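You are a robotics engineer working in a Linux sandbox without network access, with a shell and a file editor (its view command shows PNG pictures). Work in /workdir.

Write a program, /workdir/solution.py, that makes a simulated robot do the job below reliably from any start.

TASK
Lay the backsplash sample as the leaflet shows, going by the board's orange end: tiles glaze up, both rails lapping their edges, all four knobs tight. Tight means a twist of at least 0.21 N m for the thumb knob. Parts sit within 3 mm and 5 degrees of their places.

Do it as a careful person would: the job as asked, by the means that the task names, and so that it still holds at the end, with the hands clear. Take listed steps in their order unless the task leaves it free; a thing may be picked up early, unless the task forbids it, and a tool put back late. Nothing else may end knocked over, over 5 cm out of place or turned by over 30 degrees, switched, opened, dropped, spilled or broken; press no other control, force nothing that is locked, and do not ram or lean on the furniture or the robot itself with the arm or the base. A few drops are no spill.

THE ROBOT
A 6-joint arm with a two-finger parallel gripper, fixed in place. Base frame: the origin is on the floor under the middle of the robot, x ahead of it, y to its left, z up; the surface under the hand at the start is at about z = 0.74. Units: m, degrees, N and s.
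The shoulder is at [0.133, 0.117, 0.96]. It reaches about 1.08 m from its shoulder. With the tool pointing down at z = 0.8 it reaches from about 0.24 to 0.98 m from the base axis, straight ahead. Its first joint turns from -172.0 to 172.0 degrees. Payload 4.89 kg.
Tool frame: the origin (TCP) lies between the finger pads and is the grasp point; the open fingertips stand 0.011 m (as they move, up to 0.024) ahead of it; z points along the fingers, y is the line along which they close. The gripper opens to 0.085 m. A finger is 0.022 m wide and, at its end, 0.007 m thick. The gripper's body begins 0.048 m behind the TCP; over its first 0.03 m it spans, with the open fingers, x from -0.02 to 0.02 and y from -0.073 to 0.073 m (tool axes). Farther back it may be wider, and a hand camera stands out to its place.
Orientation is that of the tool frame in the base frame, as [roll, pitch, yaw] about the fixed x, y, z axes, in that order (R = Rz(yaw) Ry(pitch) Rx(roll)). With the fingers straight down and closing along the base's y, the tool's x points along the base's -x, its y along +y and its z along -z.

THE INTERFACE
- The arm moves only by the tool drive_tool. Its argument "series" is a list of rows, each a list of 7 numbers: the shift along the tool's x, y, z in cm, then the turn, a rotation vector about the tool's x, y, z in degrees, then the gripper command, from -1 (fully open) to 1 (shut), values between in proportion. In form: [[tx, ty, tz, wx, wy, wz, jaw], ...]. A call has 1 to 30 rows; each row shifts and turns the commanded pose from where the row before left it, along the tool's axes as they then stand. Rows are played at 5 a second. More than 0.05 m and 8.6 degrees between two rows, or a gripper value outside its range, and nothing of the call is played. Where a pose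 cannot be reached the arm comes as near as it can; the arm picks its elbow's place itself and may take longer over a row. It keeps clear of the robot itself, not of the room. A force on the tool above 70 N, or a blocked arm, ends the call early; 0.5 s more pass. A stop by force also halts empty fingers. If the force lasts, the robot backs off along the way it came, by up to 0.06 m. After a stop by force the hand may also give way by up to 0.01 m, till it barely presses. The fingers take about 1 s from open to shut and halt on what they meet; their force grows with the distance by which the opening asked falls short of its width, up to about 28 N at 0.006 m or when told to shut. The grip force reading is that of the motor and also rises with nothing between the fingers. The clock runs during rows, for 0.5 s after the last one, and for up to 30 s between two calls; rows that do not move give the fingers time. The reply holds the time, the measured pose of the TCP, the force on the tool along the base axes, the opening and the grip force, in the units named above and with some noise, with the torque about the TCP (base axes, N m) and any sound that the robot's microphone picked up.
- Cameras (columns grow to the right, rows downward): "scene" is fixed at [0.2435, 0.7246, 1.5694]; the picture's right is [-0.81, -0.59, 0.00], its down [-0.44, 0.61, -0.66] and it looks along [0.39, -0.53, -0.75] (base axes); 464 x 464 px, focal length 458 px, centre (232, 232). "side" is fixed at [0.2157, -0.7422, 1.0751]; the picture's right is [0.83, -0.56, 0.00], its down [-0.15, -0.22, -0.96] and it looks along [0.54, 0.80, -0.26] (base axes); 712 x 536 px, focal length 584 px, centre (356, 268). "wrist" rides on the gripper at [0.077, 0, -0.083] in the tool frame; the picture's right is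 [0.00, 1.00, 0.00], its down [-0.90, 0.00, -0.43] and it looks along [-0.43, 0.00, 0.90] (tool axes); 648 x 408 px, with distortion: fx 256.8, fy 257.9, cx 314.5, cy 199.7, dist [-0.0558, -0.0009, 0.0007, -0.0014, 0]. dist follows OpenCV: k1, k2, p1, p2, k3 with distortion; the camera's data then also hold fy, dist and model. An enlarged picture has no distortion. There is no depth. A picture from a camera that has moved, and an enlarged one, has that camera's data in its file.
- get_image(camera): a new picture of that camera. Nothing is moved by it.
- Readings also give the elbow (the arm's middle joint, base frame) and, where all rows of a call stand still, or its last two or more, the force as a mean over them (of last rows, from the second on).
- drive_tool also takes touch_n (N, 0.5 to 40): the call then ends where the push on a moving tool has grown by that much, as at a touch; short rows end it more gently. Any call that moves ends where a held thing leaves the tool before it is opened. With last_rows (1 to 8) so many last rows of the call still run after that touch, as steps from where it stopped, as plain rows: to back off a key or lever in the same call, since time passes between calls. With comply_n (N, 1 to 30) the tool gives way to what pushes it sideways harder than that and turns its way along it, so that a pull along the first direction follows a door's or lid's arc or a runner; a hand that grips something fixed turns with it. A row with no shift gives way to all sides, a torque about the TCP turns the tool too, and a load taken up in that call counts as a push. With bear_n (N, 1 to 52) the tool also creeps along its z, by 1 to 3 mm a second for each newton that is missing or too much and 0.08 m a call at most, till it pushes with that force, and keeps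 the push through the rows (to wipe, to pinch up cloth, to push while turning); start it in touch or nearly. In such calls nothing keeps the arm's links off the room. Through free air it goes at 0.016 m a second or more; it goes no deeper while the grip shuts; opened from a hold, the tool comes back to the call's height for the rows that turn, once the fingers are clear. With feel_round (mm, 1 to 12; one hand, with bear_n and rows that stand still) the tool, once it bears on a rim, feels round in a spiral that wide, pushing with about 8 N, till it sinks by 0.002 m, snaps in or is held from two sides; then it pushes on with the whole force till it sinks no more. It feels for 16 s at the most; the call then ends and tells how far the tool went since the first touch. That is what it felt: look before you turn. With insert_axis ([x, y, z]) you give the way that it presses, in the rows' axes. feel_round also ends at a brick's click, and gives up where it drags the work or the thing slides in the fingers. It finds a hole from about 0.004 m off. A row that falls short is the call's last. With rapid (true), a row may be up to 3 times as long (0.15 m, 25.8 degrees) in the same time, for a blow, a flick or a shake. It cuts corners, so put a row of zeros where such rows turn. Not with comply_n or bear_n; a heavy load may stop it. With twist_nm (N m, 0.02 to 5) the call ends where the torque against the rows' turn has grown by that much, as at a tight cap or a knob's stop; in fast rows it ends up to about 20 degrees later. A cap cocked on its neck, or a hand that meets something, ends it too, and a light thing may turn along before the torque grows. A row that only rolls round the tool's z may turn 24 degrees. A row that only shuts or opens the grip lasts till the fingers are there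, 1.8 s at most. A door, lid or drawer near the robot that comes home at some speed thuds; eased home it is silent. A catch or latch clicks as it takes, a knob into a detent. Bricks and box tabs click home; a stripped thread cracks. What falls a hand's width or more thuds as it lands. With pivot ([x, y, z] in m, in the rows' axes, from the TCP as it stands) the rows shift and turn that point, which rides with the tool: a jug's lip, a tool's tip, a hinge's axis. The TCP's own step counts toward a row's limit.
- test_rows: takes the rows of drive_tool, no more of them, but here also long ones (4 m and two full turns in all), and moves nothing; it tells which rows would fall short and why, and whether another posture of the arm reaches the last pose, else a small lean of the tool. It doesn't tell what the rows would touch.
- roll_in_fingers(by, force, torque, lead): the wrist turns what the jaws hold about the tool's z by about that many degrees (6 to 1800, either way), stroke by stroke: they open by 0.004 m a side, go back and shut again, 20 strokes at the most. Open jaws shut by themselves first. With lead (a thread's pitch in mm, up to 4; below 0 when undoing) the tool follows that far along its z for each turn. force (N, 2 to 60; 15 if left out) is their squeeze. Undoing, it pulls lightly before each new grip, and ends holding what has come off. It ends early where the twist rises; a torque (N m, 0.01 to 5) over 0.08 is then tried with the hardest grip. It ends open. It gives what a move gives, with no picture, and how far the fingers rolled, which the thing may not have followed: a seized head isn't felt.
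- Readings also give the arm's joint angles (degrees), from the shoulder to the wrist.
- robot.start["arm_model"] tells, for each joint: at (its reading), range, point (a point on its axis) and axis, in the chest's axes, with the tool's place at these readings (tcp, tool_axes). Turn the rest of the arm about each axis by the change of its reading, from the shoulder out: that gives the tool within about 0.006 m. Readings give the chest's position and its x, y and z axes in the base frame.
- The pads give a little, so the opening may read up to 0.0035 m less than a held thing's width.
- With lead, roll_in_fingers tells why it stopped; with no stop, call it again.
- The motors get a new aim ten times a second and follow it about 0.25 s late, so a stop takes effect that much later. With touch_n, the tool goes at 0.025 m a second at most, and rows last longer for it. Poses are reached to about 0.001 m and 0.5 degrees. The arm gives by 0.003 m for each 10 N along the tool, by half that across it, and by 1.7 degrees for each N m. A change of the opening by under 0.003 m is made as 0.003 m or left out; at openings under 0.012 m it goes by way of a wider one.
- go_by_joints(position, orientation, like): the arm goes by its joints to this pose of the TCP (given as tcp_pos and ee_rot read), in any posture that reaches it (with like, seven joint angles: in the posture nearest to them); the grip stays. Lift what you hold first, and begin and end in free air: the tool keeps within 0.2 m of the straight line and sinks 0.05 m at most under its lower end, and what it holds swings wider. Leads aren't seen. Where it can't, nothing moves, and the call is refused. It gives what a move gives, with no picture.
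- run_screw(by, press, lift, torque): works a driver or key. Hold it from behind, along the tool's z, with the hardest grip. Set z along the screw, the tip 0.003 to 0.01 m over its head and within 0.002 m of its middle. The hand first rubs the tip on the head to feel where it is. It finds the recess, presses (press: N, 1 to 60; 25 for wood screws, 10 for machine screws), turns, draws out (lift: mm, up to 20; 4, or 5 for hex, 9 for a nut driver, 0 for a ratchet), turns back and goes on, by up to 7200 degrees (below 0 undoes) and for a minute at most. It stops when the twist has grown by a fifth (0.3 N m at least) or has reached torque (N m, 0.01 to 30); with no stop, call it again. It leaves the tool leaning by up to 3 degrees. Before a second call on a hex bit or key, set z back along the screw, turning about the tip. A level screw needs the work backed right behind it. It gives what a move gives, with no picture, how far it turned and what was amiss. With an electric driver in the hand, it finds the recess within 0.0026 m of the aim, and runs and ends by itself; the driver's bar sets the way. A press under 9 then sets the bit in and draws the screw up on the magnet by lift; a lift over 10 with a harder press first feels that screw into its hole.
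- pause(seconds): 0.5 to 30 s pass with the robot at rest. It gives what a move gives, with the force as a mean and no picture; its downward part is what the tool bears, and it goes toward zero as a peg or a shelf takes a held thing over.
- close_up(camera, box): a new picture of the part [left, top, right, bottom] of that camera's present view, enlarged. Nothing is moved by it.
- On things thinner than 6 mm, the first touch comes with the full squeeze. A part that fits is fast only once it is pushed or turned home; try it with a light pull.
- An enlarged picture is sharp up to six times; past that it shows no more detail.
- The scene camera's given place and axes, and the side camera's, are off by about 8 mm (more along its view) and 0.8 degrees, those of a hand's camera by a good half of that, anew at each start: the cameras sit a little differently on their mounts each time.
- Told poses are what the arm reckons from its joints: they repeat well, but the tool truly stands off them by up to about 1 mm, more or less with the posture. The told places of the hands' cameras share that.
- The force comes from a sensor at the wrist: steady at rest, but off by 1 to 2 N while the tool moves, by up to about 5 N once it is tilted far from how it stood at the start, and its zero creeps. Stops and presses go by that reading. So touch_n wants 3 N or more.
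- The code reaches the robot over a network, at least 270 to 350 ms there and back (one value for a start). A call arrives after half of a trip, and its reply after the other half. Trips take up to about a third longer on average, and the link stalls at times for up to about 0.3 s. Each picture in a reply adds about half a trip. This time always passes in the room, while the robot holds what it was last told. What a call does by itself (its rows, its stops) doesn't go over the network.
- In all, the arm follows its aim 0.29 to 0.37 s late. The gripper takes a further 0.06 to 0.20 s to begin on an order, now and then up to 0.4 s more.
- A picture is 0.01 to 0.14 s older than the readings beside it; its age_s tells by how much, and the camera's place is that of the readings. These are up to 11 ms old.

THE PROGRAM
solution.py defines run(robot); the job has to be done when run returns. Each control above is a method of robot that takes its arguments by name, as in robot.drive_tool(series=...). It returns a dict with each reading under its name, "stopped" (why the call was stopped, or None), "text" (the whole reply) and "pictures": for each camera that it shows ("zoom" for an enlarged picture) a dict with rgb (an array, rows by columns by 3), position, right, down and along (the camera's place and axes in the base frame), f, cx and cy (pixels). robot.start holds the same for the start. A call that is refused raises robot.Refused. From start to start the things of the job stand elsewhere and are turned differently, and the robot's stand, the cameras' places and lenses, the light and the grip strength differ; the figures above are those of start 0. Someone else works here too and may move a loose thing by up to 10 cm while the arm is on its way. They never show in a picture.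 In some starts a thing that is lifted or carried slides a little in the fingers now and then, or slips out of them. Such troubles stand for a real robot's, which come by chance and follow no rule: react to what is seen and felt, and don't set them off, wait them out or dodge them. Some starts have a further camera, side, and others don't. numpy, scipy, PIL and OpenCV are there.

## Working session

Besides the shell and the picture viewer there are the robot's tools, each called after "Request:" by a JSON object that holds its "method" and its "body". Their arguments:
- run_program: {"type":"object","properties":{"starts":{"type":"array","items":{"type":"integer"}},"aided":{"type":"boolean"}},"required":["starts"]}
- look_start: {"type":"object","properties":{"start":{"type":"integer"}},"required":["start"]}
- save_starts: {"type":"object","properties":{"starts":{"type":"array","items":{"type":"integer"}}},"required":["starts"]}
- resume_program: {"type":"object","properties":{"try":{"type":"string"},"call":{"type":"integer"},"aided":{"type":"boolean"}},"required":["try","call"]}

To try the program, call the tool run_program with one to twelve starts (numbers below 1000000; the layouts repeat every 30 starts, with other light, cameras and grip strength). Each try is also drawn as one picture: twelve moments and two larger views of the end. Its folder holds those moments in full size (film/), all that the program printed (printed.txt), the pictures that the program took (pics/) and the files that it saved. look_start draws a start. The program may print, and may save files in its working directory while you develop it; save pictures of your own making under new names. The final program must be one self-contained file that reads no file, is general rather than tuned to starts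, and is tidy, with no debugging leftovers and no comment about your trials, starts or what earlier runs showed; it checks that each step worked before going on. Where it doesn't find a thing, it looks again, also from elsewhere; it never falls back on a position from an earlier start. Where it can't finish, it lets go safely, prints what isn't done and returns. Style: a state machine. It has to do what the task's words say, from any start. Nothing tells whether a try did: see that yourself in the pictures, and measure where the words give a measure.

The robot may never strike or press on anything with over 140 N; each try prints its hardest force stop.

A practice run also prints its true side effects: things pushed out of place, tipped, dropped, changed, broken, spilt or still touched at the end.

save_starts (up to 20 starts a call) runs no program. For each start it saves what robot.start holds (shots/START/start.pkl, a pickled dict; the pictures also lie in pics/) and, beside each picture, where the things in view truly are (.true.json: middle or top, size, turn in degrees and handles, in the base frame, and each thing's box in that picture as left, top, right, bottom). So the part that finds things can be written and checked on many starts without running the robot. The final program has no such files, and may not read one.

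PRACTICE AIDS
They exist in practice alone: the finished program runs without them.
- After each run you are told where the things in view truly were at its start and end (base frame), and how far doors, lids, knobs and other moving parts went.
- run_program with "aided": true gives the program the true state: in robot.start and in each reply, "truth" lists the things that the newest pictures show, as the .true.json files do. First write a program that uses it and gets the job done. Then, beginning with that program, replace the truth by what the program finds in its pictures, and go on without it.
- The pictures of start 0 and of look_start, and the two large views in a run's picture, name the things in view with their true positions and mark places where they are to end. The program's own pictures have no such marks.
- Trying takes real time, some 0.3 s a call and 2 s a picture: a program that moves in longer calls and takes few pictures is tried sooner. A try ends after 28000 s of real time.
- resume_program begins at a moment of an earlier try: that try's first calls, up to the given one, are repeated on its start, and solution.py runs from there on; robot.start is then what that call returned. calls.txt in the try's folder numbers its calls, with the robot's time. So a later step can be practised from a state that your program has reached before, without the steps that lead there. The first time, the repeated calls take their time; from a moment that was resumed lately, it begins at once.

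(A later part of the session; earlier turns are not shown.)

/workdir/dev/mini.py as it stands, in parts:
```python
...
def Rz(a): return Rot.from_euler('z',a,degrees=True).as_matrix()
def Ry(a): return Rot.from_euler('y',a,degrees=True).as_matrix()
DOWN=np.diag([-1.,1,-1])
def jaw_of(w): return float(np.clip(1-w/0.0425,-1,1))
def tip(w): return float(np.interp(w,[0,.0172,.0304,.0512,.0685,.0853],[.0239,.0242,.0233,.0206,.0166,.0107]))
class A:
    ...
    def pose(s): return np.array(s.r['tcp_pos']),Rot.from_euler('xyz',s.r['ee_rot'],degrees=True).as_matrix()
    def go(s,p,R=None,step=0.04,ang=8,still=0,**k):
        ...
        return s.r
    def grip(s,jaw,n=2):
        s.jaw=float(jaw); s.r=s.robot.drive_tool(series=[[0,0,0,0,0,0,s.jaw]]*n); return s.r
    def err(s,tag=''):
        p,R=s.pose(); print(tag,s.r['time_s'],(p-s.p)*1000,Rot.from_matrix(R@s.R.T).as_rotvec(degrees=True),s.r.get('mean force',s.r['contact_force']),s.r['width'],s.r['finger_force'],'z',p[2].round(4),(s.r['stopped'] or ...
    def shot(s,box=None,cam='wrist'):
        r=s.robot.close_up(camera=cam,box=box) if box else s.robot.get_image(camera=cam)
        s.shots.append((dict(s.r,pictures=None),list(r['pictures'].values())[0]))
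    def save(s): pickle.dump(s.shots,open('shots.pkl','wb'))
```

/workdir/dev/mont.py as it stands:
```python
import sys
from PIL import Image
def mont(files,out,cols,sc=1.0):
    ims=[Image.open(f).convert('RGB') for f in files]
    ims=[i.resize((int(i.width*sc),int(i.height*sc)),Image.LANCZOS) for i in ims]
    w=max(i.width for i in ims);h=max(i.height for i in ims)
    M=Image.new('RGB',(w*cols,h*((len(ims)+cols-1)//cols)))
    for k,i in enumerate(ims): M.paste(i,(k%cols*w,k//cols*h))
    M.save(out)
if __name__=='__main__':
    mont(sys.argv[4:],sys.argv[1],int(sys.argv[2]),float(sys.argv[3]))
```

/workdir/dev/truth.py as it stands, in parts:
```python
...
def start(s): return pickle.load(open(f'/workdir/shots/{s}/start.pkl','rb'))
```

```bash
cd /workdir; R=$(ls -d runs/* | tail -1); cut -c1-150 $R/printed.txt;  python3 dev/mont.py /tmp/m.png 3 1 $(ls $R/pics/*zoom.png | sed -n '2p;3p;6p;7p;9p;10p;12p;14p;16p')
```

```text
first 2.9 [-0.1  0.1  0.3] [-0.1  0.1  0.1] [0.2, 0.6, 0.1] 0.0853 0.0 z 0.8503 
wait 4.8 [-0.3 -0.4  0.4] [-0.   0.1  0.1] [0.31, 0.13, 0.02] 0.0853 0.0 z 0.8504 
wait 6.8 [-0.3 -0.4  0.4] [-0.   0.1  0.1] [0.32, 0.15, 0.03] 0.0853 0.1 z 0.8504 
wait 8.8 [-0.3 -0.4  0.4] [-0.   0.1  0.1] [0.31, 0.12, 0.06] 0.0853 0.1 z 0.8504 
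ret fast 11.1 [-0.2 -0.4  0.2] [-0.  -0.   0.1] [-0.3, 0.2, 0.3] 0.0853 0.1 z 0.8502 
ret fast 13.5 [-0.2 -0.8  0.1] [ 0.   0.1 -0. ] [0.4, 0.3, -0.1] 0.0853 0.0 z 0.8501 
ret fast 15.8 [ 0.2 -1.1  0.1] [ 0.   0.1 -0. ] [0.3, 0.1, -0.5] 0.0853 0.1 z 0.8501 
ret fast 18.1 [ 0.2 -0.5  0.3] [ 0.   0.1 -0. ] [0.3, -0.1, -0.3] 0.0853 0.1 z 0.8503 
ret fast 20.5 [ 0.3 -0.7  0. ] [ 0.   0.1 -0.1] [0.0, 0.2, -0.1] 0.0853 0.1 z 0.85 
ret fast 22.8 [-0.2 -0.1 -0.1] [ 0.1 -0.  -0.1] [0.3, 0.5, -0.5] 0.0853 0.0 z 0.8499 
ret fast 25.4 [-0.3 -0.6  0. ] [-0.   0.  -0.2] [0.6, 0.4, -0.7] 0.0853 0.2 z 0.85 
ret fast 27.7 [-0.2 -0.8  0. ] [ 0.  -0.  -0.2] [0.3, 0.5, -0.2] 0.0853 0.0 z 0.85 
   up 28.8 [-0.1 -0.9  0.1] [ 0.  -0.  -0.2] [0.4, 0.3, 0.1] 0.0853 0.1 z 0.8601 
down slow 30.8 [ 0.  -0.9 -0.2] [ 0.  -0.  -0.2] [0.4, 0.6, 0.3] 0.0853 0.1 z 0.8498 
   up 32.0 [ 0.1 -0.7  0.1] [ 0.  -0.  -0.2] [0.3, 0.5, -0.5] 0.0853 0.0 z 0.8601 
down slow 33.9 [ 0.2 -0.9  0.1] [ 0.  -0.  -0.2] [0.1, 0.0, -0.2] 0.0853 0.1 z 0.8501 
   up 35.1 [ 0.1 -0.7 -0.1] [ 0.  -0.  -0.2] [0.5, 0.4, -0.3] 0.0853 0.1 z 0.8599 
down slow 37.1 [ 0.4 -0.7 -0.1] [ 0.  -0.  -0.2] [0.0, 0.5, 0.2] 0.0853 0.0 z 0.8499 
   up 38.3 [ 0.2 -0.5 -0.1] [ 0.  -0.  -0.2] [0.3, 0.3, -0.1] 0.0853 0.1 z 0.8599 
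down slow 40.3 [ 0.2 -0.5 -0.4] [ 0.  -0.  -0.2] [0.9, 0.2, 0.6] 0.0853 0.2 z 0.8496 
creep0 41.4 [-0.1 -0.5 -0.4] [ 0.  -0.  -0.2] [0.6, 0.1, 0.7] 0.0853 0.0 z 0.8496 
creep0 42.6 [-0.4 -0.5 -0.4] [ 0.  -0.  -0.2] [0.7, 0.0, 0.4] 0.0853 0.0 z 0.8496 
creep0 43.8 [-0.7 -0.5 -0.4] [ 0.  -0.  -0.2] [0.7, 0.1, 0.4] 0.0853 0.0 z 0.8496 
creep0 45.0 [-1.  -0.5 -0.4] [ 0.  -0.  -0.2] [0.7, 0.1, 0.5] 0.0853 0.2 z 0.8496 
creep0 46.1 [-0.1 -0.7 -0.1] [ 0.  -0.  -0.2] [0.6, -0.2, 0.0] 0.0853 0.1 z 0.8499 
creep0 47.3 [-0.4 -0.7 -0.1] [ 0.  -0.  -0.2] [0.5, 0.1, -0.2] 0.0853 0.1 z 0.8499 
creep0 48.5 [-0.7 -0.7 -0.1] [ 0.  -0.  -0.2] [0.5, -0.1, -0.2] 0.0853 0.0 z 0.8499 
creep0 49.7 [-0.1  0.  -0.1] [ 0.  -0.  -0.2] [0.4, 0.1, -0.1] 0.0853 0.0 z 0.8499 
back0 50.9 [ 0.2 -0.1 -0.2] [ 0.  -0.  -0.2] [0.2, 0.1, 0.1] 0.0853 0.0 z 0.8498 
back0 52.0 [-0.3 -0.9  0.2] [ 0.  -0.  -0.2] [0.6, 0.0, 0.1] 0.0853 0.0 z 0.8502 
back0 53.2 [ 0.  -0.8  0.2] [ 0.  -0.  -0.2] [0.4, 0.1, -0.2] 0.0853 0.1 z 0.8502 
back0 54.4 [ 0.3 -0.8  0.2] [ 0.  -0.  -0.2] [0.5, 0.2, -0.2] 0.0853 0.0 z 0.8502 
back0 55.6 [ 0.6 -0.8  0.2] [ 0.  -0.  -0.2] [0.5, 0.1, 0.1] 0.0853 0.1 z 0.8502 
creep1 56.7 [ 0.6 -1.1  0.2] [ 0.  -0.  -0.2] [0.5, 0.1, 0.0] 0.0853 0.0 z 0.8502 
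creep1 57.9 [-0.1 -0.5  0.2] [ 0.  -0.  -0.2] [0.4, 0.3, 0.0] 0.0853 0.1 z 0.8502 
creep1 59.1 [-0.1 -0.8  0.2] [ 0.  -0.  -0.2] [0.1, 0.5, -0.2] 0.0853 0.1 z 0.8502 
creep1 60.3 [-0.1 -1.1  0.2] [ 0.  -0.  -0.2] [0.1, 0.4, 0.0] 0.0853 0.0 z 0.8502 
creep1 61.4 [-0.1 -1.4  0.2] [ 0.  -0.  -0.2] [0.3, 0.4, 0.0] 0.0853 0.2 z 0.8502 
creep1 62.6 [-0.7 -0.7 -0.1] [ 0.  -0.  -0.2] [0.2, 0.5, -0.1] 0.0853 0.0 z 0.8499 
creep1 63.8 [ 0.4 -0.7 -0.1] [ 0.  -0.  -0.2] [0.2, 0.3, -0.1] 0.0853 0.1 z 0.8499 
creep1 65.0 [ 0.4 -1.  -0.2] [ 0.  -0.  -0.2] [0.3, 0.7, -0.5] 0.0853 0.1 z 0.8498 
back1 66.1 [ 0.4 -0.7 -0.1] [ 0.  -0.  -0.2] [0.1, 0.4, -0.3] 0.0853 0.1 z 0.8499 
back1 67.3 [ 0.4 -0.4 -0.2] [ 0.  -0.  -0.2] [0.1, 0.2, -0.4] 0.0853 0.0 z 0.8498 
back1 68.5 [-0.6 -0.7  0. ] [ 0.  -0.  -0.2] [0.2, 0.3, -0.1] 0.0853 0.0 z 0.85 
back1 69.7 [-0.1 -0.9  0. ] [ 0.  -0.  -0.2] [-0.2, 0.3, -0.1] 0.0853 0.0 z 0.85 
back1 70.8 [-0.1 -0.6  0. ] [ 0.  -0.  -0.2] [0.0, 0.3, -0.1] 0.0853 0.1 z 0.85 
creep2 72.0 [-0.1 -0.6 -0.3] [ 0.  -0.  -0.2] [-0.1, 0.3, -0.2] 0.0853 0.1 z 0.85 
creep2 73.2 [-0.1 -0.6 -0.6] [ 0.  -0.  -0.2] [0.1, 0.3, 0.0] 0.0853 0.0 z 0.85 
creep2 74.3 [ 0.2 -0.7  0. ] [ 0.  -0.  -0.2] [0.2, 0.1, 0.1] 0.0853 0.0 z 0.8509 
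creep2 75.5 [ 0.2 -0.7 -0.3] [ 0.  -0.  -0.2] [0.1, 0.0, 0.0] 0.0853 0.1 z 0.8509 
creep2 76.7 [ 0.2 -0.7 -0.6] [ 0.  -0.  -0.2] [0.0, 0.1, 0.0] 0.0853 0.0 z 0.8509 
creep2 77.9 [-0.1 -0.7  0.2] [ 0.  -0.  -0.2] [0.3, 0.0, -0.1] 0.0853 0.0 z 0.852 
creep2 79.1 [-0.1 -0.7 -0.4] [ 0.  -0.  -0.2] [0.2, -0.1, -0.2] 0.0853 0.1 z 0.8517 
creep2 80.3 [-0.1 -0.6  0.2] [ 0.  -0.  -0.2] [0.4, 0.1, -0.1] 0.0853 0.0 z 0.8526 
back2 81.5 [-0.1 -0.6  0.2] [ 0.  -0.  -0.2] [0.2, 0.2, -0.2] 0.0853 0.0 z 0.8523 
back2 82.8 [-0.1 -0.6  0.5] [ 0.  -0.  -0.2] [0.3, 0.2, -0.1] 0.0853 0.2 z 0.8523 
back2 83.9 [ 0.  -0.5 -0.1] [ 0.  -0.  -0.2] [-0.1, -0.2, -0.4] 0.0853 0.0 z 0.8514 
back2 85.1 [ 0.  -0.5  0.2] [ 0.  -0.  -0.2] [0.3, 0.2, -0.3] 0.0853 0.1 z 0.8514 
back2 86.3 [ 0.  -0.5  0.5] [ 0.  -0.  -0.2] [0.1, 0.1, -0.2] 0.0853 0.1 z 0.8514 
yaw 87.5 [ 0.  -0.5  0.5] [ 0.   -0.   -0.35] [0.2, 0.2, -0.5] 0.0853 0.0 z 0.8514 
yaw 88.7 [ 0.  -0.5  0.5] [-0. -0.  0.] [0.3, 0.1, -0.3] 0.0853 0.0 z 0.8514 
yaw 89.8 [ 0.  -0.4  0.5] [-0.   -0.   -0.15] [0.3, -0.1, -0.4] 0.0853 0.1 z 0.8514 
yaw 91.0 [ 0.  -0.4  0.5] [-0.  -0.  -0.3] [0.6, 0.1, -0.3] 0.0853 0.0 z 0.8514 
yaw 92.2 [ 0.  -0.4  0.5] [0.   0.   0.05] [0.4, -0.1, -0.2] 0.0853 0.1 z 0.8514 
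yaw 93.3 [ 0.  -0.4  0.5] [ 0.   0.  -0.1] [0.3, 0.0, -0.4] 0.0853 0.0 z 0.8514 
floor 101.9 [ 0.29 -0.68  0.  ] [-0.02  0.2   0.  ] [0.4, 0.2, 0.3] 0.0 21.3 z 0.7837 stopped in row 19: the force on the tool changed by as much 
rib 108.5 [-0.43 -1.13  0.  ] [-0.02  0.2   0.  ] [0.4, 0.4, 0.6] 0.0 21.0 z 0.7879 stopped in row 15: the force on the tool changed by as much 
rib 115.0 [-0.06 -0.53  0.  ] [-0.02  0.2   0.  ] [0.4, -0.4, 0.7] 0.0 21.8 z 0.7879 stopped in row 15: the force on the tool changed by as much 
floor 122.2 [-0.19 -0.72  0.  ] [-0.02  0.2   0.  ] [0.6, 0.3, 0.5] 0.0 21.3 z 0.7837 stopped in row 19: the force on the tool changed by as much 
```

View /tmp/m.png

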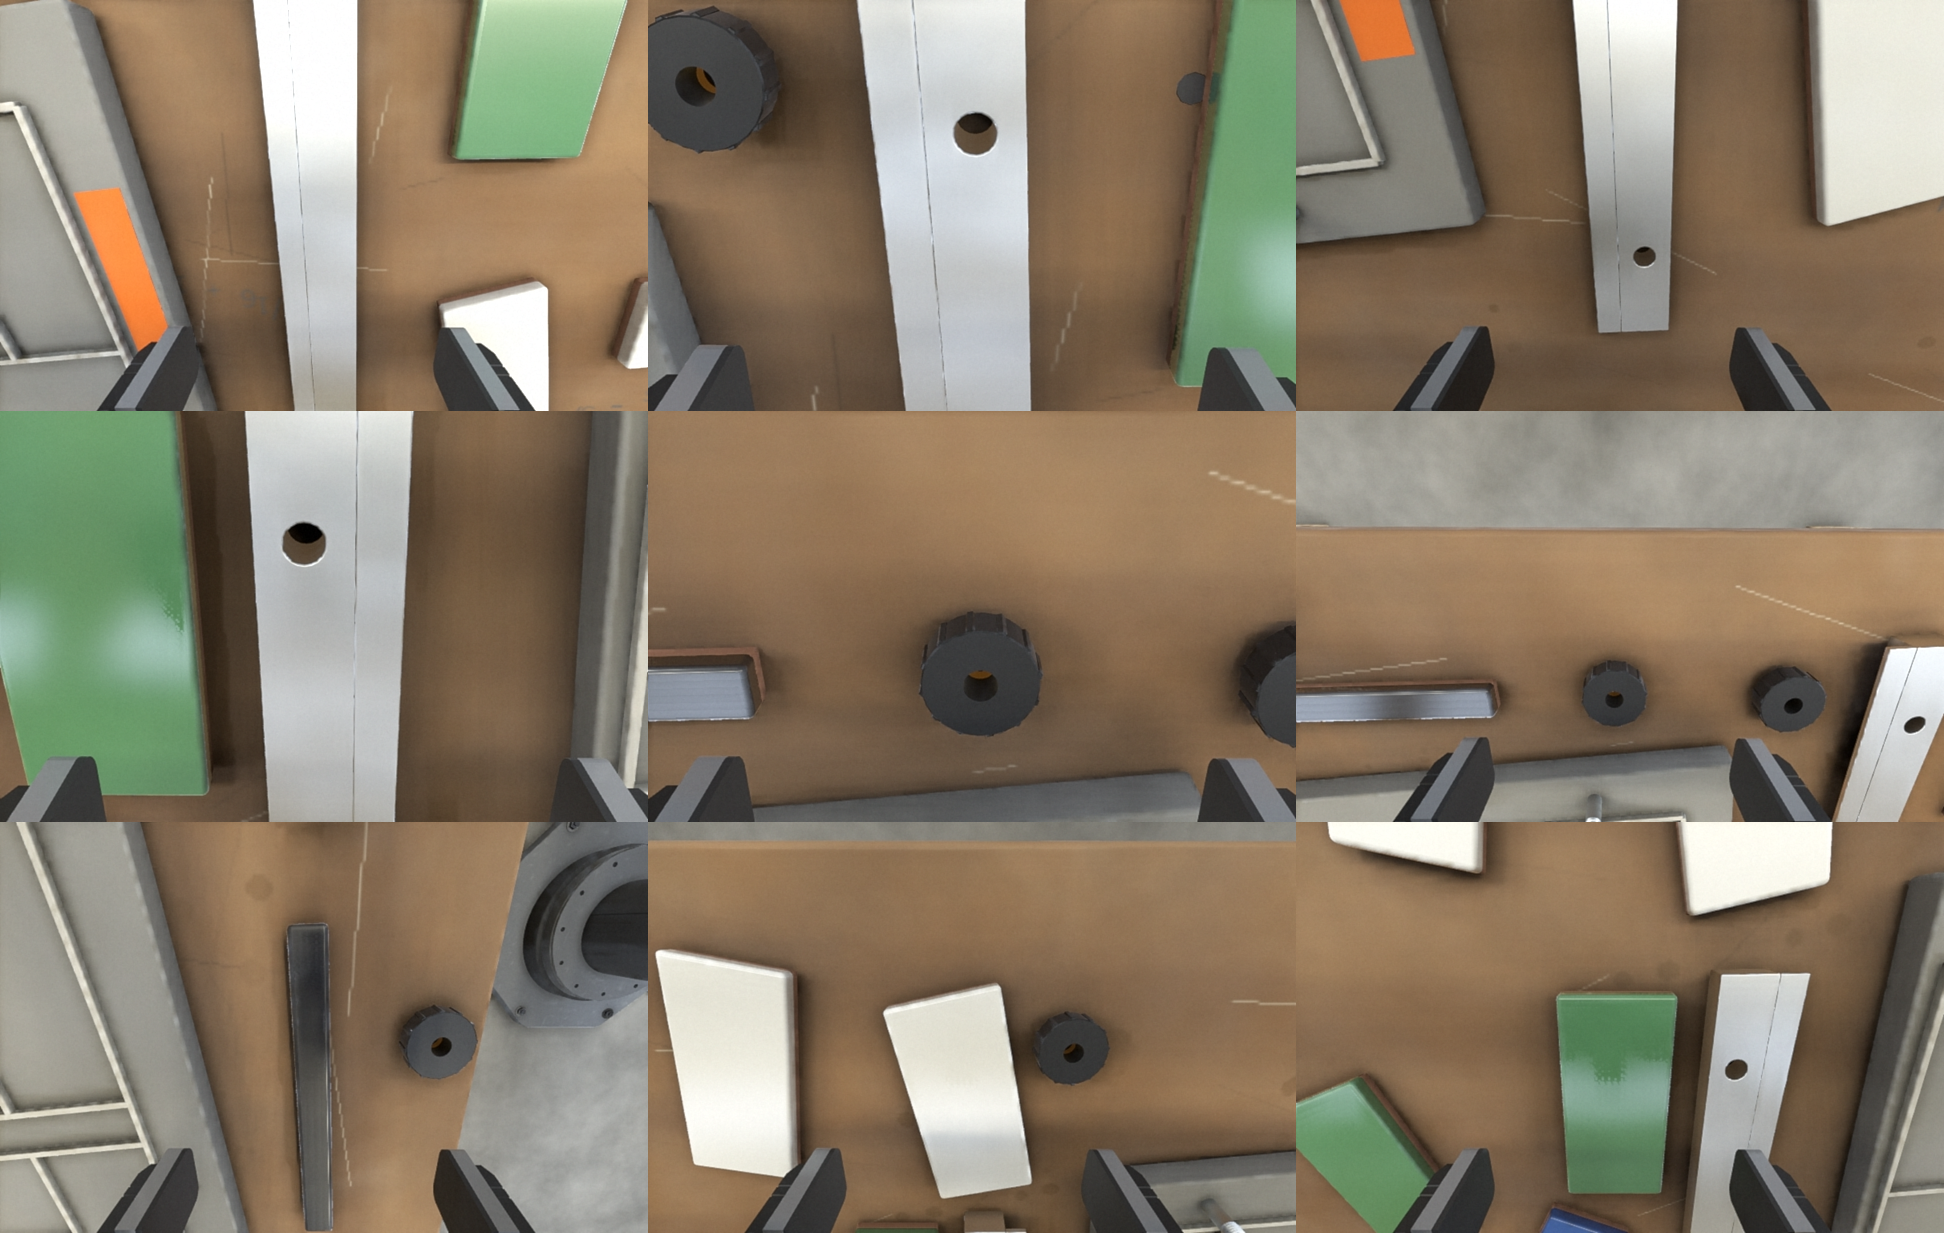

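```bash
cd /workdir; cat dev/mini.py > solution.py; cat >> solution.py <<'E'
def T(r,name,near):
    c=[t for t in r['truth'] if name in t['name']]
    if not c: return None
    t=min(c,key=lambda t:np.linalg.norm(np.array(t['centre'][:2])-near[:2])); return t['centre'],t['yaw'],t['tilt']
def run(robot):
    a=A(robot)
    def truth(name,near):
        r=robot.get_image(camera='scene'); t=T(r,name,np.array(near)); print('   truth',name,t); return t
    print(robot.start['truth'] if isinstance(robot.start['truth'],str) else len(robot.start['truth']))
    # drag blue
    b=np.array([1.034,0.387,0.753]); az=np.degrees(np.arctan2(b[1],b[0]-0.06))-7
    a.grip(1)
    a.go([0.80,0.35,0.92],Rz(az+80)@DOWN); a.go(a.p,Rz(az+160)@DOWN); a.err('rolled'); print(a.r['joint angles'])
    R=Rz(az)@Ry(-42)@Rz(160)@DOWN
    u=np.array([np.cos(np.radians(az+7)),np.sin(np.radians(az+7)),0])
    q=b-0.008*u-R[:,2]*0.024+[0,0,0.02]
    a.go(q+[0,0,0.04]-0.05*u,R); a.go(q); a.err('over'); print(a.r['joint angles'])
    a.shot(); a.shot([0,150,160,310],'scene')
    a.go(q-[0,0,0.025],step=0.001,touch_n=3); a.err('touch')
    a.go(a.p-[0,0,0.002],still=2); a.err('press')
    for k in range(3):
        a.go(a.p-u*0.025,step=0.005); a.err('drag'); truth('blue',b)
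    a.shot([0,150,160,310],'scene')
    a.go(a.p+[0,0,0.08]-0.05*u); a.go([0.8,0.3,0.88],Rz(az+80)@DOWN); a.go([0.8,0.2,0.86],DOWN)
    # pull the board
    B=Rz(-83.4); b0=np.array([0.7803,0.0819,0]); Rb=Rz(6.6)@DOWN
    q=b0+B@[0,-0.06,0]; q=b0+B@[-0.06,-0.06,0]; a.go(q+[0,0,0.80],Rb); a.go(q+[0,0,0.7850]); truth('board',b0)
    for k in range(4):
        a.go(a.p+B@[0,-0.006,0],step=0.002,touch_n=35); a.err('pull')
    truth('board',b0)
    a.go(a.p+B@[0,0.003,0]); a.go(a.p+[0,0,0.06]); truth('board',b0)
    # grip a white tile
    w,yaw,_=truth('white',[0.634,-0.29]); yaw=(yaw+90)%180-90
    a.grip(jaw_of(0.068)); a.go([*w[:2],0.83],Rz(yaw+3)@DOWN); a.go([*w[:2],0.753-0.006+tip(0.05)],step=0.01); a.err('at tile')
    a.grip(1,1); a.err('shut'); a.grip(1,3); a.err('shut'); print(a.r['wrist_torque'])
    a.go(a.p+[0,0,0.03],step=0.01,still=5); a.err('lift'); truth('white',w); a.shot([190,110,440,330]); a.shot([340,330,520,460],'side')
    a.go(a.p-[0,0,0.0235],step=0.01); truth('white',w)
    for wd in(0.046,0.0495,0.053,0.058):
        a.grip(jaw_of(wd),1); a.err('open %g'%wd); print(a.r['text'].split('\n')[0], a.r.get('sound')); truth('white',w)
    a.go(a.p+[0,0,0.05])
    a.save()
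E
```

```text
(no output)
```

Request:
{"method": "run_program", "body": {"starts": [0], "aided": true}}

```text
start 0: the program ran to its end; ended at 76 s after 51 calls; force stops 0; side effects: none; picture: runs/006_start0/film.png
truly, at the start (base frame, m): tile sample board middle [0.78, 0.091, 0.764], turned -84.0 degrees; black liner tile middle [0.619, 0.07, 0.746], turned 2.0 degrees; blue square tile middle [1.034, 0.387, 0.746], turned 115.0 degrees; green long tile middle [0.645, 0.433, 0.746], turned 1.0 degrees; green long tile middle [0.664, 0.563, 0.746], turned -102.0 degrees; white long tile middle [0.814, 0.455, 0.746], turned 17.0 degrees; white long tile middle [0.776, 0.569, 0.746], turned 97.0 degrees; blue square tile middle [0.887, -0.248, 0.746], turned -115.0 degrees; white long tile middle [0.647, -0.184, 0.746], turned 12.0 degrees; white long tile middle [0.634, -0.29, 0.746], turned 170.0 degrees; green long tile middle [0.785, -0.225, 0.746], turned 0.0 degrees; green long tile middle [0.829, -0.35, 0.746], turned -158.0 degrees; edge rail middle [0.755, 0.354, 0.748], turned -177.0 degrees; edge rail middle [0.894, -0.165, 0.748], turned 1.0 degrees; thumb knob middle [0.614, 0.292, 0.748], turned -99.0 degrees; thumb knob middle [0.611, 0.209, 0.748], turned -170.0 degrees
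truly, at the end (base frame, m): tile sample board middle [0.769, 0.09, 0.764], turned -82.0 degrees; black liner tile middle [0.619, 0.07, 0.746], turned 2.0 degrees; blue square tile middle [0.962, 0.359, 0.746], turned 115.0 degrees; green long tile middle [0.645, 0.433, 0.746], turned 1.0 degrees; green long tile middle [0.664, 0.563, 0.746], turned -102.0 degrees; white long tile middle [0.814, 0.455, 0.746], turned 17.0 degrees; white long tile middle [0.776, 0.569, 0.746], turned 97.0 degrees; blue square tile middle [0.887, -0.248, 0.746], turned -115.0 degrees; white long tile middle [0.647, -0.184, 0.746], turned 12.0 degrees; white long tile middle [0.62, -0.369, 0.746], turned 171.0 degrees; green long tile middle [0.785, -0.225, 0.746], turned 0.0 degrees; green long tile middle [0.829, -0.35, 0.746], turned -158.0 degrees; edge rail middle [0.755, 0.354, 0.748], turned -177.0 degrees; edge rail middle [0.894, -0.165, 0.748], turned 1.0 degrees; thumb knob middle [0.614, 0.292, 0.748], turned -99.0 degrees; thumb knob middle [0.611, 0.209, 0.748], turned -170.0 degrees
21  0.08 -0.07] [0.5, 0.1, -0.1] 0.0 21.8 z 0.92 
[15.8, 49.4, 0.0, 51.6, 101.0, 89.8, -158.8]
over 12.9 [-0.43 -0.48 -0.94] [-0.    0.06 -0.09] [-0.7, -0.1, 0.2] 0.0 21.5 z 0.7899 
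[14.2, 77.7, 0.0, 34.4, 154.0, 89.8, -160.3]
touch 18.0 [-0.13 -0.38  0.  ] [ 0.04 -0.15 -0.12] [-0.4, 0.0, 1.5] 0.0 21.0 z 0.7784 stopped in row 17: the force on the tool changed by as much 
press 19.5 [-0.23 -0.48  1.9 ] [ 0.02 -0.25 -0.12] [-1.23, -0.62, 3.48] 0.0 21.0 z 0.7783 
drag 21.5 [1.   0.15 1.6 ] [ 0.15 -0.38 -0.1 ] [0.9, 0.4, 3.7] 0.0 22.1 z 0.778 
   truth blue ([1.012, 0.378, 0.746], 115.0, 0)
drag 23.9 [1.04 0.08 1.6 ] [ 0.13 -0.48 -0.1 ] [2.0, 1.0, 5.5] 0.0 21.4 z 0.778 
   truth blue ([0.989, 0.369, 0.746], 115.0, 0)
drag 26.3 [0.57 0.41 1.5 ] [ 0.13 -0.48 -0.1 ] [2.1, 0.6, 5.1] 0.0 21.6 z 0.7779 
   truth blue ([0.965, 0.36, 0.746], 115.0, 0)
   truth board ([0.78, 0.091, 0.764], -84.0, 0)
pull 40.5 [-1.14  1.08 -1.3 ] [ 0.22 -0.18 -0.4 ] [0.9, 0.5, 0.2] 0.0 21.5 z 0.7837 
pull 42.1 [ 1.32  1.77 -1.  ] [ 0.27 -0.57 -0.3 ] [7.9, 0.6, -0.1] 0.0 21.4 z 0.784 
pull 43.6 [2.48 1.26 0.1 ] [ 0.29 -0.77 -0.3 ] [8.4, 1.3, 0.2] 0.0 21.4 z 0.7851 
pull 45.2 [2.44 1.25 0.6 ] [ 0.2  -0.88 -0.3 ] [9.4, 1.6, 2.0] 0.0 21.6 z 0.7856 
   truth board ([0.769, 0.09, 0.764], -82.0, 0)
   truth board ([0.769, 0.09, 0.764], -82.0, 0)
   truth white ([0.634, -0.29, 0.746], 170.0, 0)
at tile 57.0 [-2.5   1.6  -1.86] [-0.07  0.21 -0.3 ] [0.1, 0.4, 0.0] 0.0685 0.0 z 0.7659 
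shut 59.5 [-2.5   1.6  -1.76] [-0.09  0.11 -0.3 ] [0.14, 0.32, 0.26] 0.0 22.4 z 0.766 
shut 61.0 [-2.5   1.6  -1.76] [-0.19  0.12 -0.3 ] [0.13, 0.29, 0.27] 0.0 23.0 z 0.766 
[-0.02, -0.01, 0.0]
lift 63.6 [-2.6   1.7  -2.06] [-0.19  0.12 -0.3 ] [0.16, 0.42, -0.6] 0.0 22.9 z 0.7957 
   truth white ([0.62, -0.369, 0.746], 171.0, 0)
   truth white ([0.62, -0.369, 0.746], 171.0, 0)
open 0.046 68.9 [-2.7   1.6  -1.76] [-0.19  0.12 -0.3 ] [0.53, 0.23, 0.27] 0.0461 0.0 z 0.7725 
time_s: 68.9 None
   truth white ([0.62, -0.369, 0.746], 171.0, 0)
open 0.0495 71.2 [-2.7   1.6  -1.76] [-0.09  0.11 -0.3 ] [0.52, 0.23, 0.26] 0.0491 0.0 z 0.7725 
time_s: 71.2 None
   truth white ([0.62, -0.369, 0.746], 171.0, 0)
open 0.053 72.8 [-2.7   1.6  -1.76] [-0.19  0.12 -0.3 ] [0.5, 0.18, 0.27] 0.0532 0.0 z 0.7725 
time_s: 72.8 None
   truth white ([0.62, -0.369, 0.746], 171.0, 0)
open 0.058 74.6 [-2.7   1.6  -1.76] [-0.09  0.11 -0.3 ] [0.54, 0.19, 0.31] 0.058 0.1 z 0.7725 
time_s: 74.6 None
   truth white ([0.62, -0.369, 0.746], 171.0, 0)
```

```bash
cd /workdir; R=$(ls -d runs/* | tail -1); cut -c1-170 $R/printed.txt;  python3 dev/mont.py /tmp/m.png 3 0.9 $(ls $R/pics/*zoom.png $R/pics/*wrist.png| tail -n +2)
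```

```text
16
rolled 9.4 [ 0.2 -0.2  0. ] [ 0.21  0.08 -0.07] [0.5, 0.1, -0.1] 0.0 21.8 z 0.92 
[15.8, 49.4, 0.0, 51.6, 101.0, 89.8, -158.8]
over 12.9 [-0.43 -0.48 -0.94] [-0.    0.06 -0.09] [-0.7, -0.1, 0.2] 0.0 21.5 z 0.7899 
[14.2, 77.7, 0.0, 34.4, 154.0, 89.8, -160.3]
touch 18.0 [-0.13 -0.38  0.  ] [ 0.04 -0.15 -0.12] [-0.4, 0.0, 1.5] 0.0 21.0 z 0.7784 stopped in row 17: the force on the tool changed by as much 
press 19.5 [-0.23 -0.48  1.9 ] [ 0.02 -0.25 -0.12] [-1.23, -0.62, 3.48] 0.0 21.0 z 0.7783 
drag 21.5 [1.   0.15 1.6 ] [ 0.15 -0.38 -0.1 ] [0.9, 0.4, 3.7] 0.0 22.1 z 0.778 
   truth blue ([1.012, 0.378, 0.746], 115.0, 0)
drag 23.9 [1.04 0.08 1.6 ] [ 0.13 -0.48 -0.1 ] [2.0, 1.0, 5.5] 0.0 21.4 z 0.778 
   truth blue ([0.989, 0.369, 0.746], 115.0, 0)
drag 26.3 [0.57 0.41 1.5 ] [ 0.13 -0.48 -0.1 ] [2.1, 0.6, 5.1] 0.0 21.6 z 0.7779 
   truth blue ([0.965, 0.36, 0.746], 115.0, 0)
   truth board ([0.78, 0.091, 0.764], -84.0, 0)
pull 40.5 [-1.14  1.08 -1.3 ] [ 0.22 -0.18 -0.4 ] [0.9, 0.5, 0.2] 0.0 21.5 z 0.7837 
pull 42.1 [ 1.32  1.77 -1.  ] [ 0.27 -0.57 -0.3 ] [7.9, 0.6, -0.1] 0.0 21.4 z 0.784 
pull 43.6 [2.48 1.26 0.1 ] [ 0.29 -0.77 -0.3 ] [8.4, 1.3, 0.2] 0.0 21.4 z 0.7851 
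pull 45.2 [2.44 1.25 0.6 ] [ 0.2  -0.88 -0.3 ] [9.4, 1.6, 2.0] 0.0 21.6 z 0.7856 
   truth board ([0.769, 0.09, 0.764], -82.0, 0)
   truth board ([0.769, 0.09, 0.764], -82.0, 0)
   truth white ([0.634, -0.29, 0.746], 170.0, 0)
at tile 57.0 [-2.5   1.6  -1.86] [-0.07  0.21 -0.3 ] [0.1, 0.4, 0.0] 0.0685 0.0 z 0.7659 
shut 59.5 [-2.5   1.6  -1.76] [-0.09  0.11 -0.3 ] [0.14, 0.32, 0.26] 0.0 22.4 z 0.766 
shut 61.0 [-2.5   1.6  -1.76] [-0.19  0.12 -0.3 ] [0.13, 0.29, 0.27] 0.0 23.0 z 0.766 
[-0.02, -0.01, 0.0]
lift 63.6 [-2.6   1.7  -2.06] [-0.19  0.12 -0.3 ] [0.16, 0.42, -0.6] 0.0 22.9 z 0.7957 
   truth white ([0.62, -0.369, 0.746], 171.0, 0)
   truth white ([0.62, -0.369, 0.746], 171.0, 0)
open 0.046 68.9 [-2.7   1.6  -1.76] [-0.19  0.12 -0.3 ] [0.53, 0.23, 0.27] 0.0461 0.0 z 0.7725 
time_s: 68.9 None
   truth white ([0.62, -0.369, 0.746], 171.0, 0)
open 0.0495 71.2 [-2.7   1.6  -1.76] [-0.09  0.11 -0.3 ] [0.52, 0.23, 0.26] 0.0491 0.0 z 0.7725 
time_s: 71.2 None
   truth white ([0.62, -0.369, 0.746], 171.0, 0)
open 0.053 72.8 [-2.7   1.6  -1.76] [-0.19  0.12 -0.3 ] [0.5, 0.18, 0.27] 0.0532 0.0 z 0.7725 
time_s: 72.8 None
   truth white ([0.62, -0.369, 0.746], 171.0, 0)
open 0.058 74.6 [-2.7   1.6  -1.76] [-0.09  0.11 -0.3 ] [0.54, 0.19, 0.31] 0.058 0.1 z 0.7725 
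time_s: 74.6 None
   truth white ([0.62, -0.369, 0.746], 171.0, 0)
```

View /tmp/m.png

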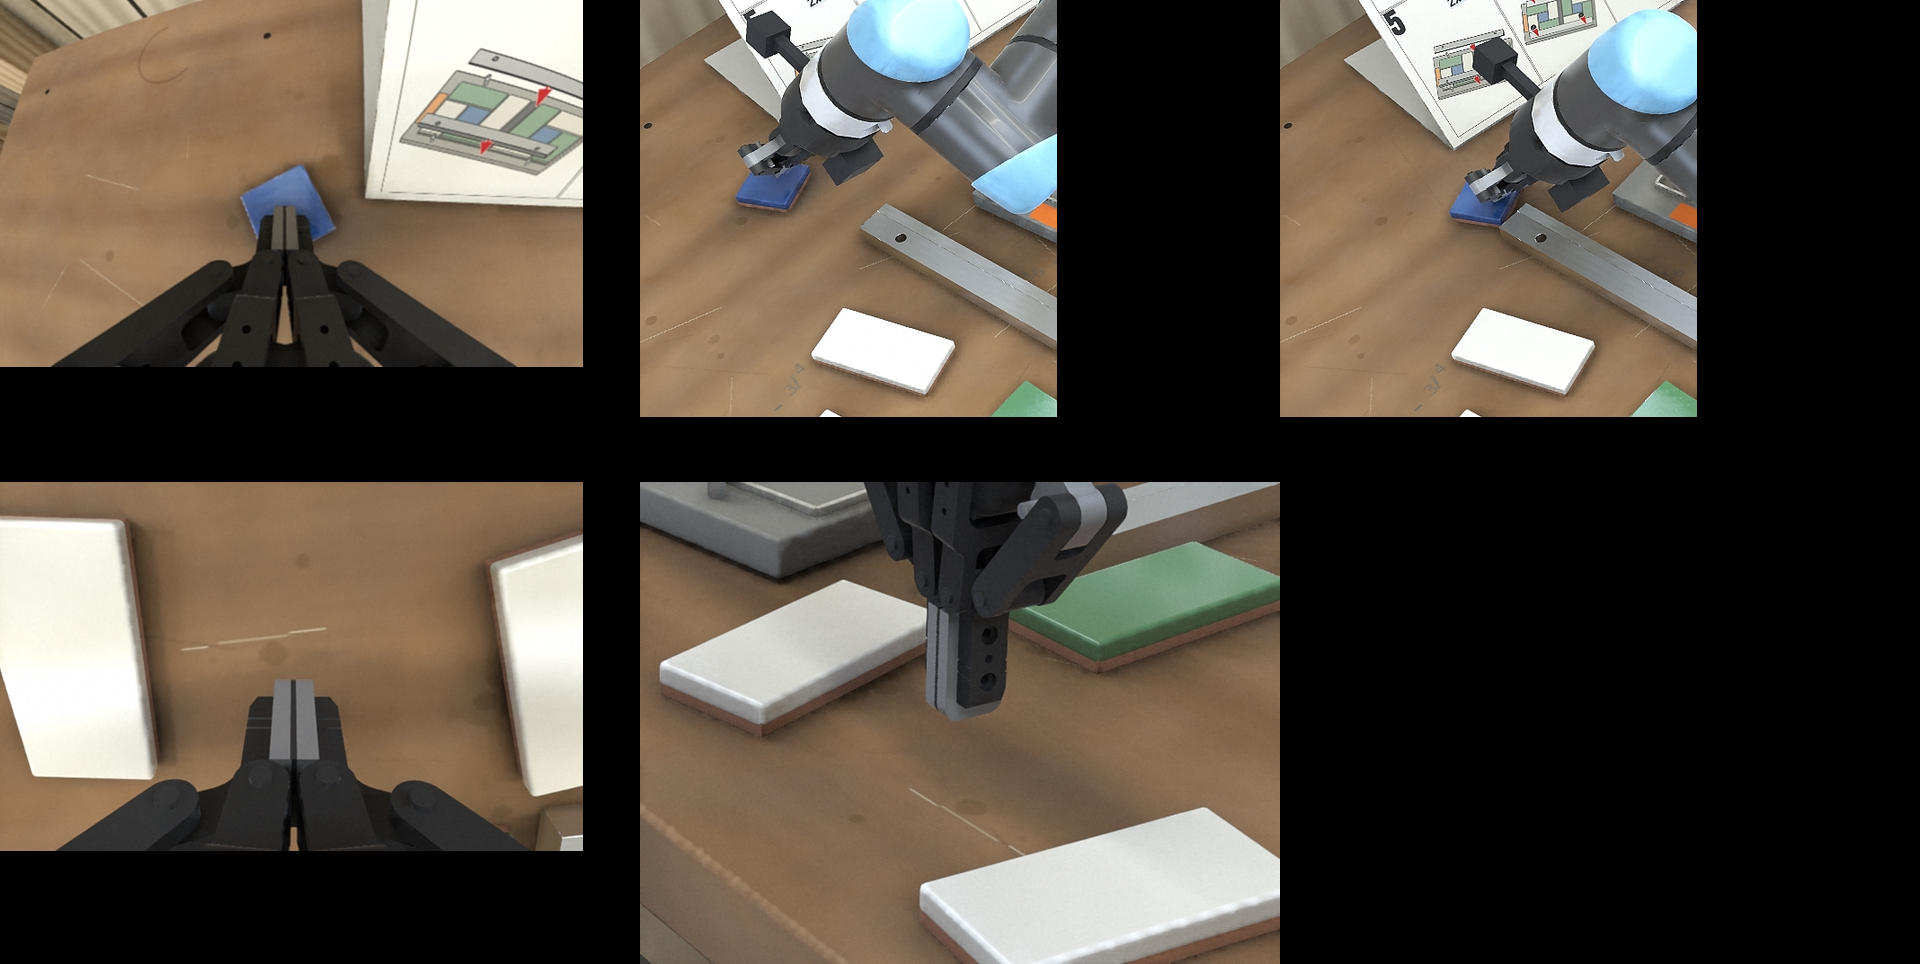

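```bash
cd /workdir; python3 - <<'E'
s=open('dev/mini.py').read()
s=s.replace("    def grip(s","""    def fine(s,p,R=None,n=6,tol=0.0003):
        p=np.array(p,float); R=s.R if R is None else R
        s.go(p,R)
        for i in range(n):
            q,Q=s.pose()
            if np.linalg.norm(q-p)<tol*1.5: break
            s.p=q; s.go(p)
    def grip(s""")
open('dev/mini.py','w').write(s)
E
cat dev/mini.py > solution.py; cat >> solution.py <<'E'
def T(r,name,near):
    c=[t for t in r['truth'] if name in t['name']]
    if not c: return None
    t=min(c,key=lambda t:np.linalg.norm(np.array(t['centre'][:2])-near[:2])); return t['centre'],t['yaw'],t['tilt']
def run(robot):
    a=A(robot)
    def truth(name,near):
        r=robot.get_image(camera='scene'); t=T(r,name,np.array(near)); print('   truth',name,t); return t
    a.go([0.634,-0.29,0.83],DOWN); a.go([0.634,-0.29,0.79],DOWN); a.shot([230,60,620,420],'side'); a.go([0.634,-0.29,0.83],Rz(-70)@DOWN);  a.shot([230,60,620,420],'side')
    w,yaw,_=truth('white',[0.634,-0.33]); yaw=(yaw+90)%180-90
    a.grip(jaw_of(0.068)); a.go([*w[:2],0.83],Rz(yaw+3)@DOWN); w,_,_=truth('white',w); a.go([*w[:2],0.83]); a.fine([*w[:2],0.753-0.006+tip(0.05)]); a.err('at tile')
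    a.grip(1,1); a.err('shut'); a.grip(1,3); a.err('shut'); print(a.r['wrist_torque'])
    a.go(a.p+[0,0,0.03],step=0.01,still=5); a.err('lift'); truth('white',w); a.shot([190,110,440,330]); a.shot([380,330,600,500],'side')
    a.go(a.p-[0,0,0.0235],step=0.01); truth('white',w)
    for wd in(0.046,0.0495,0.053,0.058):
        a.grip(jaw_of(wd),1); a.err('open %g'%wd); print([l for l in a.r['text'].split('\n') if 'sound' in l or 'heard' in l],a.r.keys() if wd>0.055 else ''); truth('white',w)
    a.go(a.p+[0,0,0.08])
    # rail
    w,yaw,_=truth('rail',[0.755,0.354]); yaw=(yaw+90)%180-90
    a.grip(jaw_of(0.055)); a.go([*w[:2],0.85],Rz(yaw)@DOWN); a.fine([*w[:2],0.757-0.008+tip(0.034)]); a.err('at rail')
    a.grip(1,1); a.err('shut'); truth('rail',w)
    a.go(a.p+[0,0,0.04],step=0.01,still=5); a.err('lift'); print(a.r['wrist_torque']); truth('rail',w); a.shot(); a.shot([200,0,430,330]); a.shot([180,220,380,330],'side')
    a.go(a.p-[0,0,0.04],step=0.01); a.grip(jaw_of(0.055)); a.go(a.p+[0,0,0.08])
    # knob
    w,yaw,_=truth('knob',[0.611,0.209]); Rb=Rz(6.6)@DOWN
    a.go([*w[:2],0.85],Rb); a.fine([*w[:2],0.757-0.009+tip(0.03)]); a.err('at knob')
    a.grip(1,1); a.err('shut'); truth('knob',w)
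    a.go(a.p+[0,0,0.07],step=0.01,still=5); a.err('lift'); a.shot([250,180,380,290])
    B=Rz(-83.4); b0=np.array([0.7803,0.0819,0])
    for uv in((-0.14,-0.098),(0.14,-0.098)):
        q=b0+B@[*uv,0]; a.go(q+[0,0,0.84],Rb); a.shot([220,130,410,290])
    a.shot([330,270,450,360],'side')
    a.save()
E
```

```text
(no output)
```

Request:
{"method": "run_program", "body": {"starts": [0], "aided": true}}

```text
start 0: the program ran to its end; ended at 78 s after 61 calls; force stops 0; side effects: splash knob is still touched; picture: runs/007_start0/film.png
truly, at the start (base frame, m): tile sample board middle [0.78, 0.091, 0.764], turned -84.0 degrees; black liner tile middle [0.619, 0.07, 0.746], turned 2.0 degrees; blue square tile middle [1.034, 0.387, 0.746], turned 115.0 degrees; green long tile middle [0.645, 0.433, 0.746], turned 1.0 degrees; green long tile middle [0.664, 0.563, 0.746], turned -102.0 degrees; white long tile middle [0.814, 0.455, 0.746], turned 17.0 degrees; white long tile middle [0.776, 0.569, 0.746], turned 97.0 degrees; blue square tile middle [0.887, -0.248, 0.746], turned -115.0 degrees; white long tile middle [0.647, -0.184, 0.746], turned 12.0 degrees; white long tile middle [0.634, -0.29, 0.746], turned 170.0 degrees; green long tile middle [0.785, -0.225, 0.746], turned 0.0 degrees; green long tile middle [0.829, -0.35, 0.746], turned -158.0 degrees; edge rail middle [0.755, 0.354, 0.748], turned -177.0 degrees; edge rail middle [0.894, -0.165, 0.748], turned 1.0 degrees; thumb knob middle [0.614, 0.292, 0.748], turned -99.0 degrees; thumb knob middle [0.611, 0.209, 0.748], turned -170.0 degrees
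truly, at the end (base frame, m): tile sample board middle [0.78, 0.091, 0.764], turned -84.0 degrees; black liner tile middle [0.619, 0.07, 0.746], turned 2.0 degrees; blue square tile middle [1.034, 0.387, 0.746], turned 115.0 degrees; green long tile middle [0.645, 0.433, 0.746], turned 1.0 degrees; green long tile middle [0.664, 0.563, 0.746], turned -102.0 degrees; white long tile middle [0.814, 0.455, 0.746], turned 17.0 degrees; white long tile middle [0.776, 0.569, 0.746], turned 97.0 degrees; blue square tile middle [0.887, -0.248, 0.746], turned -115.0 degrees; white long tile middle [0.647, -0.184, 0.746], turned 12.0 degrees; white long tile middle [0.634, -0.291, 0.746], turned 172.0 degrees; green long tile middle [0.785, -0.225, 0.746], turned 0.0 degrees; green long tile middle [0.829, -0.35, 0.746], turned -158.0 degrees; edge rail middle [0.754, 0.353, 0.748], turned -177.0 degrees; edge rail middle [0.894, -0.165, 0.748], turned 1.0 degrees; thumb knob middle [0.614, 0.292, 0.748], turned -99.0 degrees; thumb knob middle [0.699, -0.07, 0.816], turned -169.0 degrees
   truth white ([0.634, -0.29, 0.746], 170.0, 0)
   truth white ([0.634, -0.29, 0.746], 170.0, 0)
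at tile 14.8 [-0.1   0.2  -0.06] [ 0.09 -0.11 -0.2 ] [0.1, -0.1, 0.2] 0.0685 0.0 z 0.7677 
shut 17.3 [-0.2   0.2   0.04] [-0.02 -0.2  -0.2 ] [0.04, 0.01, 0.47] 0.0512 27.5 z 0.7678 
shut 18.9 [-0.2   0.3   0.04] [-0.02 -0.2  -0.2 ] [-0.01, 0.14, 0.51] 0.0512 26.9 z 0.7678 
[-0.08, 0.01, -0.01]
lift 21.5 [-0.3   0.4  -0.26] [-0.02 -0.2  -0.2 ] [0.06, 0.29, -1.73] 0.0512 27.5 z 0.7975 
   truth white ([0.634, -0.291, 0.776], 170.0, 0)
   truth white ([0.634, -0.291, 0.753], 170.0, 0)
open 0.046 26.7 [-0.1   0.   -0.36] [-0.01 -0.1  -0.2 ] [0.38, 0.05, -1.28] 0.0512 17.2 z 0.7739 
[] 
   truth white ([0.634, -0.291, 0.752], 170.0, 0)
open 0.0495 29.0 [ 0.    0.   -0.46] [ 0.09 -0.11 -0.2 ] [0.36, 0.05, -0.23] 0.0512 16.3 z 0.7738 
[] 
   truth white ([0.634, -0.291, 0.752], 170.0, 0)
open 0.053 31.3 [ 0.    0.   -0.46] [ 0.09 -0.11 -0.2 ] [0.35, 0.01, -0.21] 0.0536 0.0 z 0.7738 
[] 
   truth white ([0.634, -0.291, 0.746], 172.0, 0)
open 0.058 33.1 [ 0.    0.   -0.46] [ 0.09 -0.11 -0.2 ] [0.36, 0.01, 0.09] 0.0584 0.0 z 0.7738 
[] dict_keys(['stopped', 'text', 'time_s', 'tcp_pos', 'ee_rot', 'contact_force', 'mean force', 'wrist_torque', 'width', 'finger_force', 'joint angles', 'elbow', "joints allow a turn about the tool's z of", 'chest position', 'chest axes', 'truth', 'pictures'])
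   truth white ([0.634, -0.291, 0.746], 172.0, 0)
   truth rail ([0.755, 0.354, 0.748], -177.0, 0)
at rail 43.7 [ 0.   -0.3   0.07] [ 0.1   0.01 -0.  ] [0.3, 0.4, 0.1] 0.0556 0.0 z 0.7719 
shut 45.4 [ 0.   -0.3   0.17] [ 0.11 -0.09  0.  ] [0.15, 0.55, 0.3] 0.0344 27.8 z 0.772 
   truth rail ([0.755, 0.353, 0.748], -177.0, 0)
lift 48.6 [0.1  0.   0.27] [ 0.1   0.01 -0.  ] [-0.01, 0.24, -1.7] 0.0344 28.1 z 0.8121 
[-0.04, 0.0, -0.01]
   truth rail ([0.755, 0.353, 0.788], -177.0, 0)
   truth knob ([0.611, 0.209, 0.748], -170.0, 0)
at knob 66.4 [ 0.2  -0.2  -0.33] [ 0.19  0.12 -0.2 ] [0.6, -0.1, 0.0] 0.0547 0.1 z 0.771 
shut 68.1 [ 0.1  -0.2   0.47] [ 0.19  0.12 -0.2 ] [0.0, 0.1, 0.26] 0.0295 28.0 z 0.7718 
   truth knob ([0.611, 0.208, 0.749], -170.0, 0)
lift 72.0 [-0.5  -0.2   0.27] [ 0.19  0.12 -0.2 ] [0.32, 0.3, -0.51] 0.0295 28.1 z 0.8416
```

```bash
cd /workdir; R=$(ls -d runs/* | tail -1); python3 dev/mont.py /tmp/m.png 4 0.7 $(ls $R/pics/*zoom.png $R/pics/*wrist.png| tail -n +2); head -12 $R/printed.txt | cut -c1-150
```

```text
   truth white ([0.634, -0.29, 0.746], 170.0, 0)
   truth white ([0.634, -0.29, 0.746], 170.0, 0)
at tile 14.8 [-0.1   0.2  -0.06] [ 0.09 -0.11 -0.2 ] [0.1, -0.1, 0.2] 0.0685 0.0 z 0.7677 
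shut 17.3 [-0.2   0.2   0.04] [-0.02 -0.2  -0.2 ] [0.04, 0.01, 0.47] 0.0512 27.5 z 0.7678 
shut 18.9 [-0.2   0.3   0.04] [-0.02 -0.2  -0.2 ] [-0.01, 0.14, 0.51] 0.0512 26.9 z 0.7678 
[-0.08, 0.01, -0.01]
lift 21.5 [-0.3   0.4  -0.26] [-0.02 -0.2  -0.2 ] [0.06, 0.29, -1.73] 0.0512 27.5 z 0.7975 
   truth white ([0.634, -0.291, 0.776], 170.0, 0)
   truth white ([0.634, -0.291, 0.753], 170.0, 0)
open 0.046 26.7 [-0.1   0.   -0.36] [-0.01 -0.1  -0.2 ] [0.38, 0.05, -1.28] 0.0512 17.2 z 0.7739 
[] 
   truth white ([0.634, -0.291, 0.752], 170.0, 0)
```

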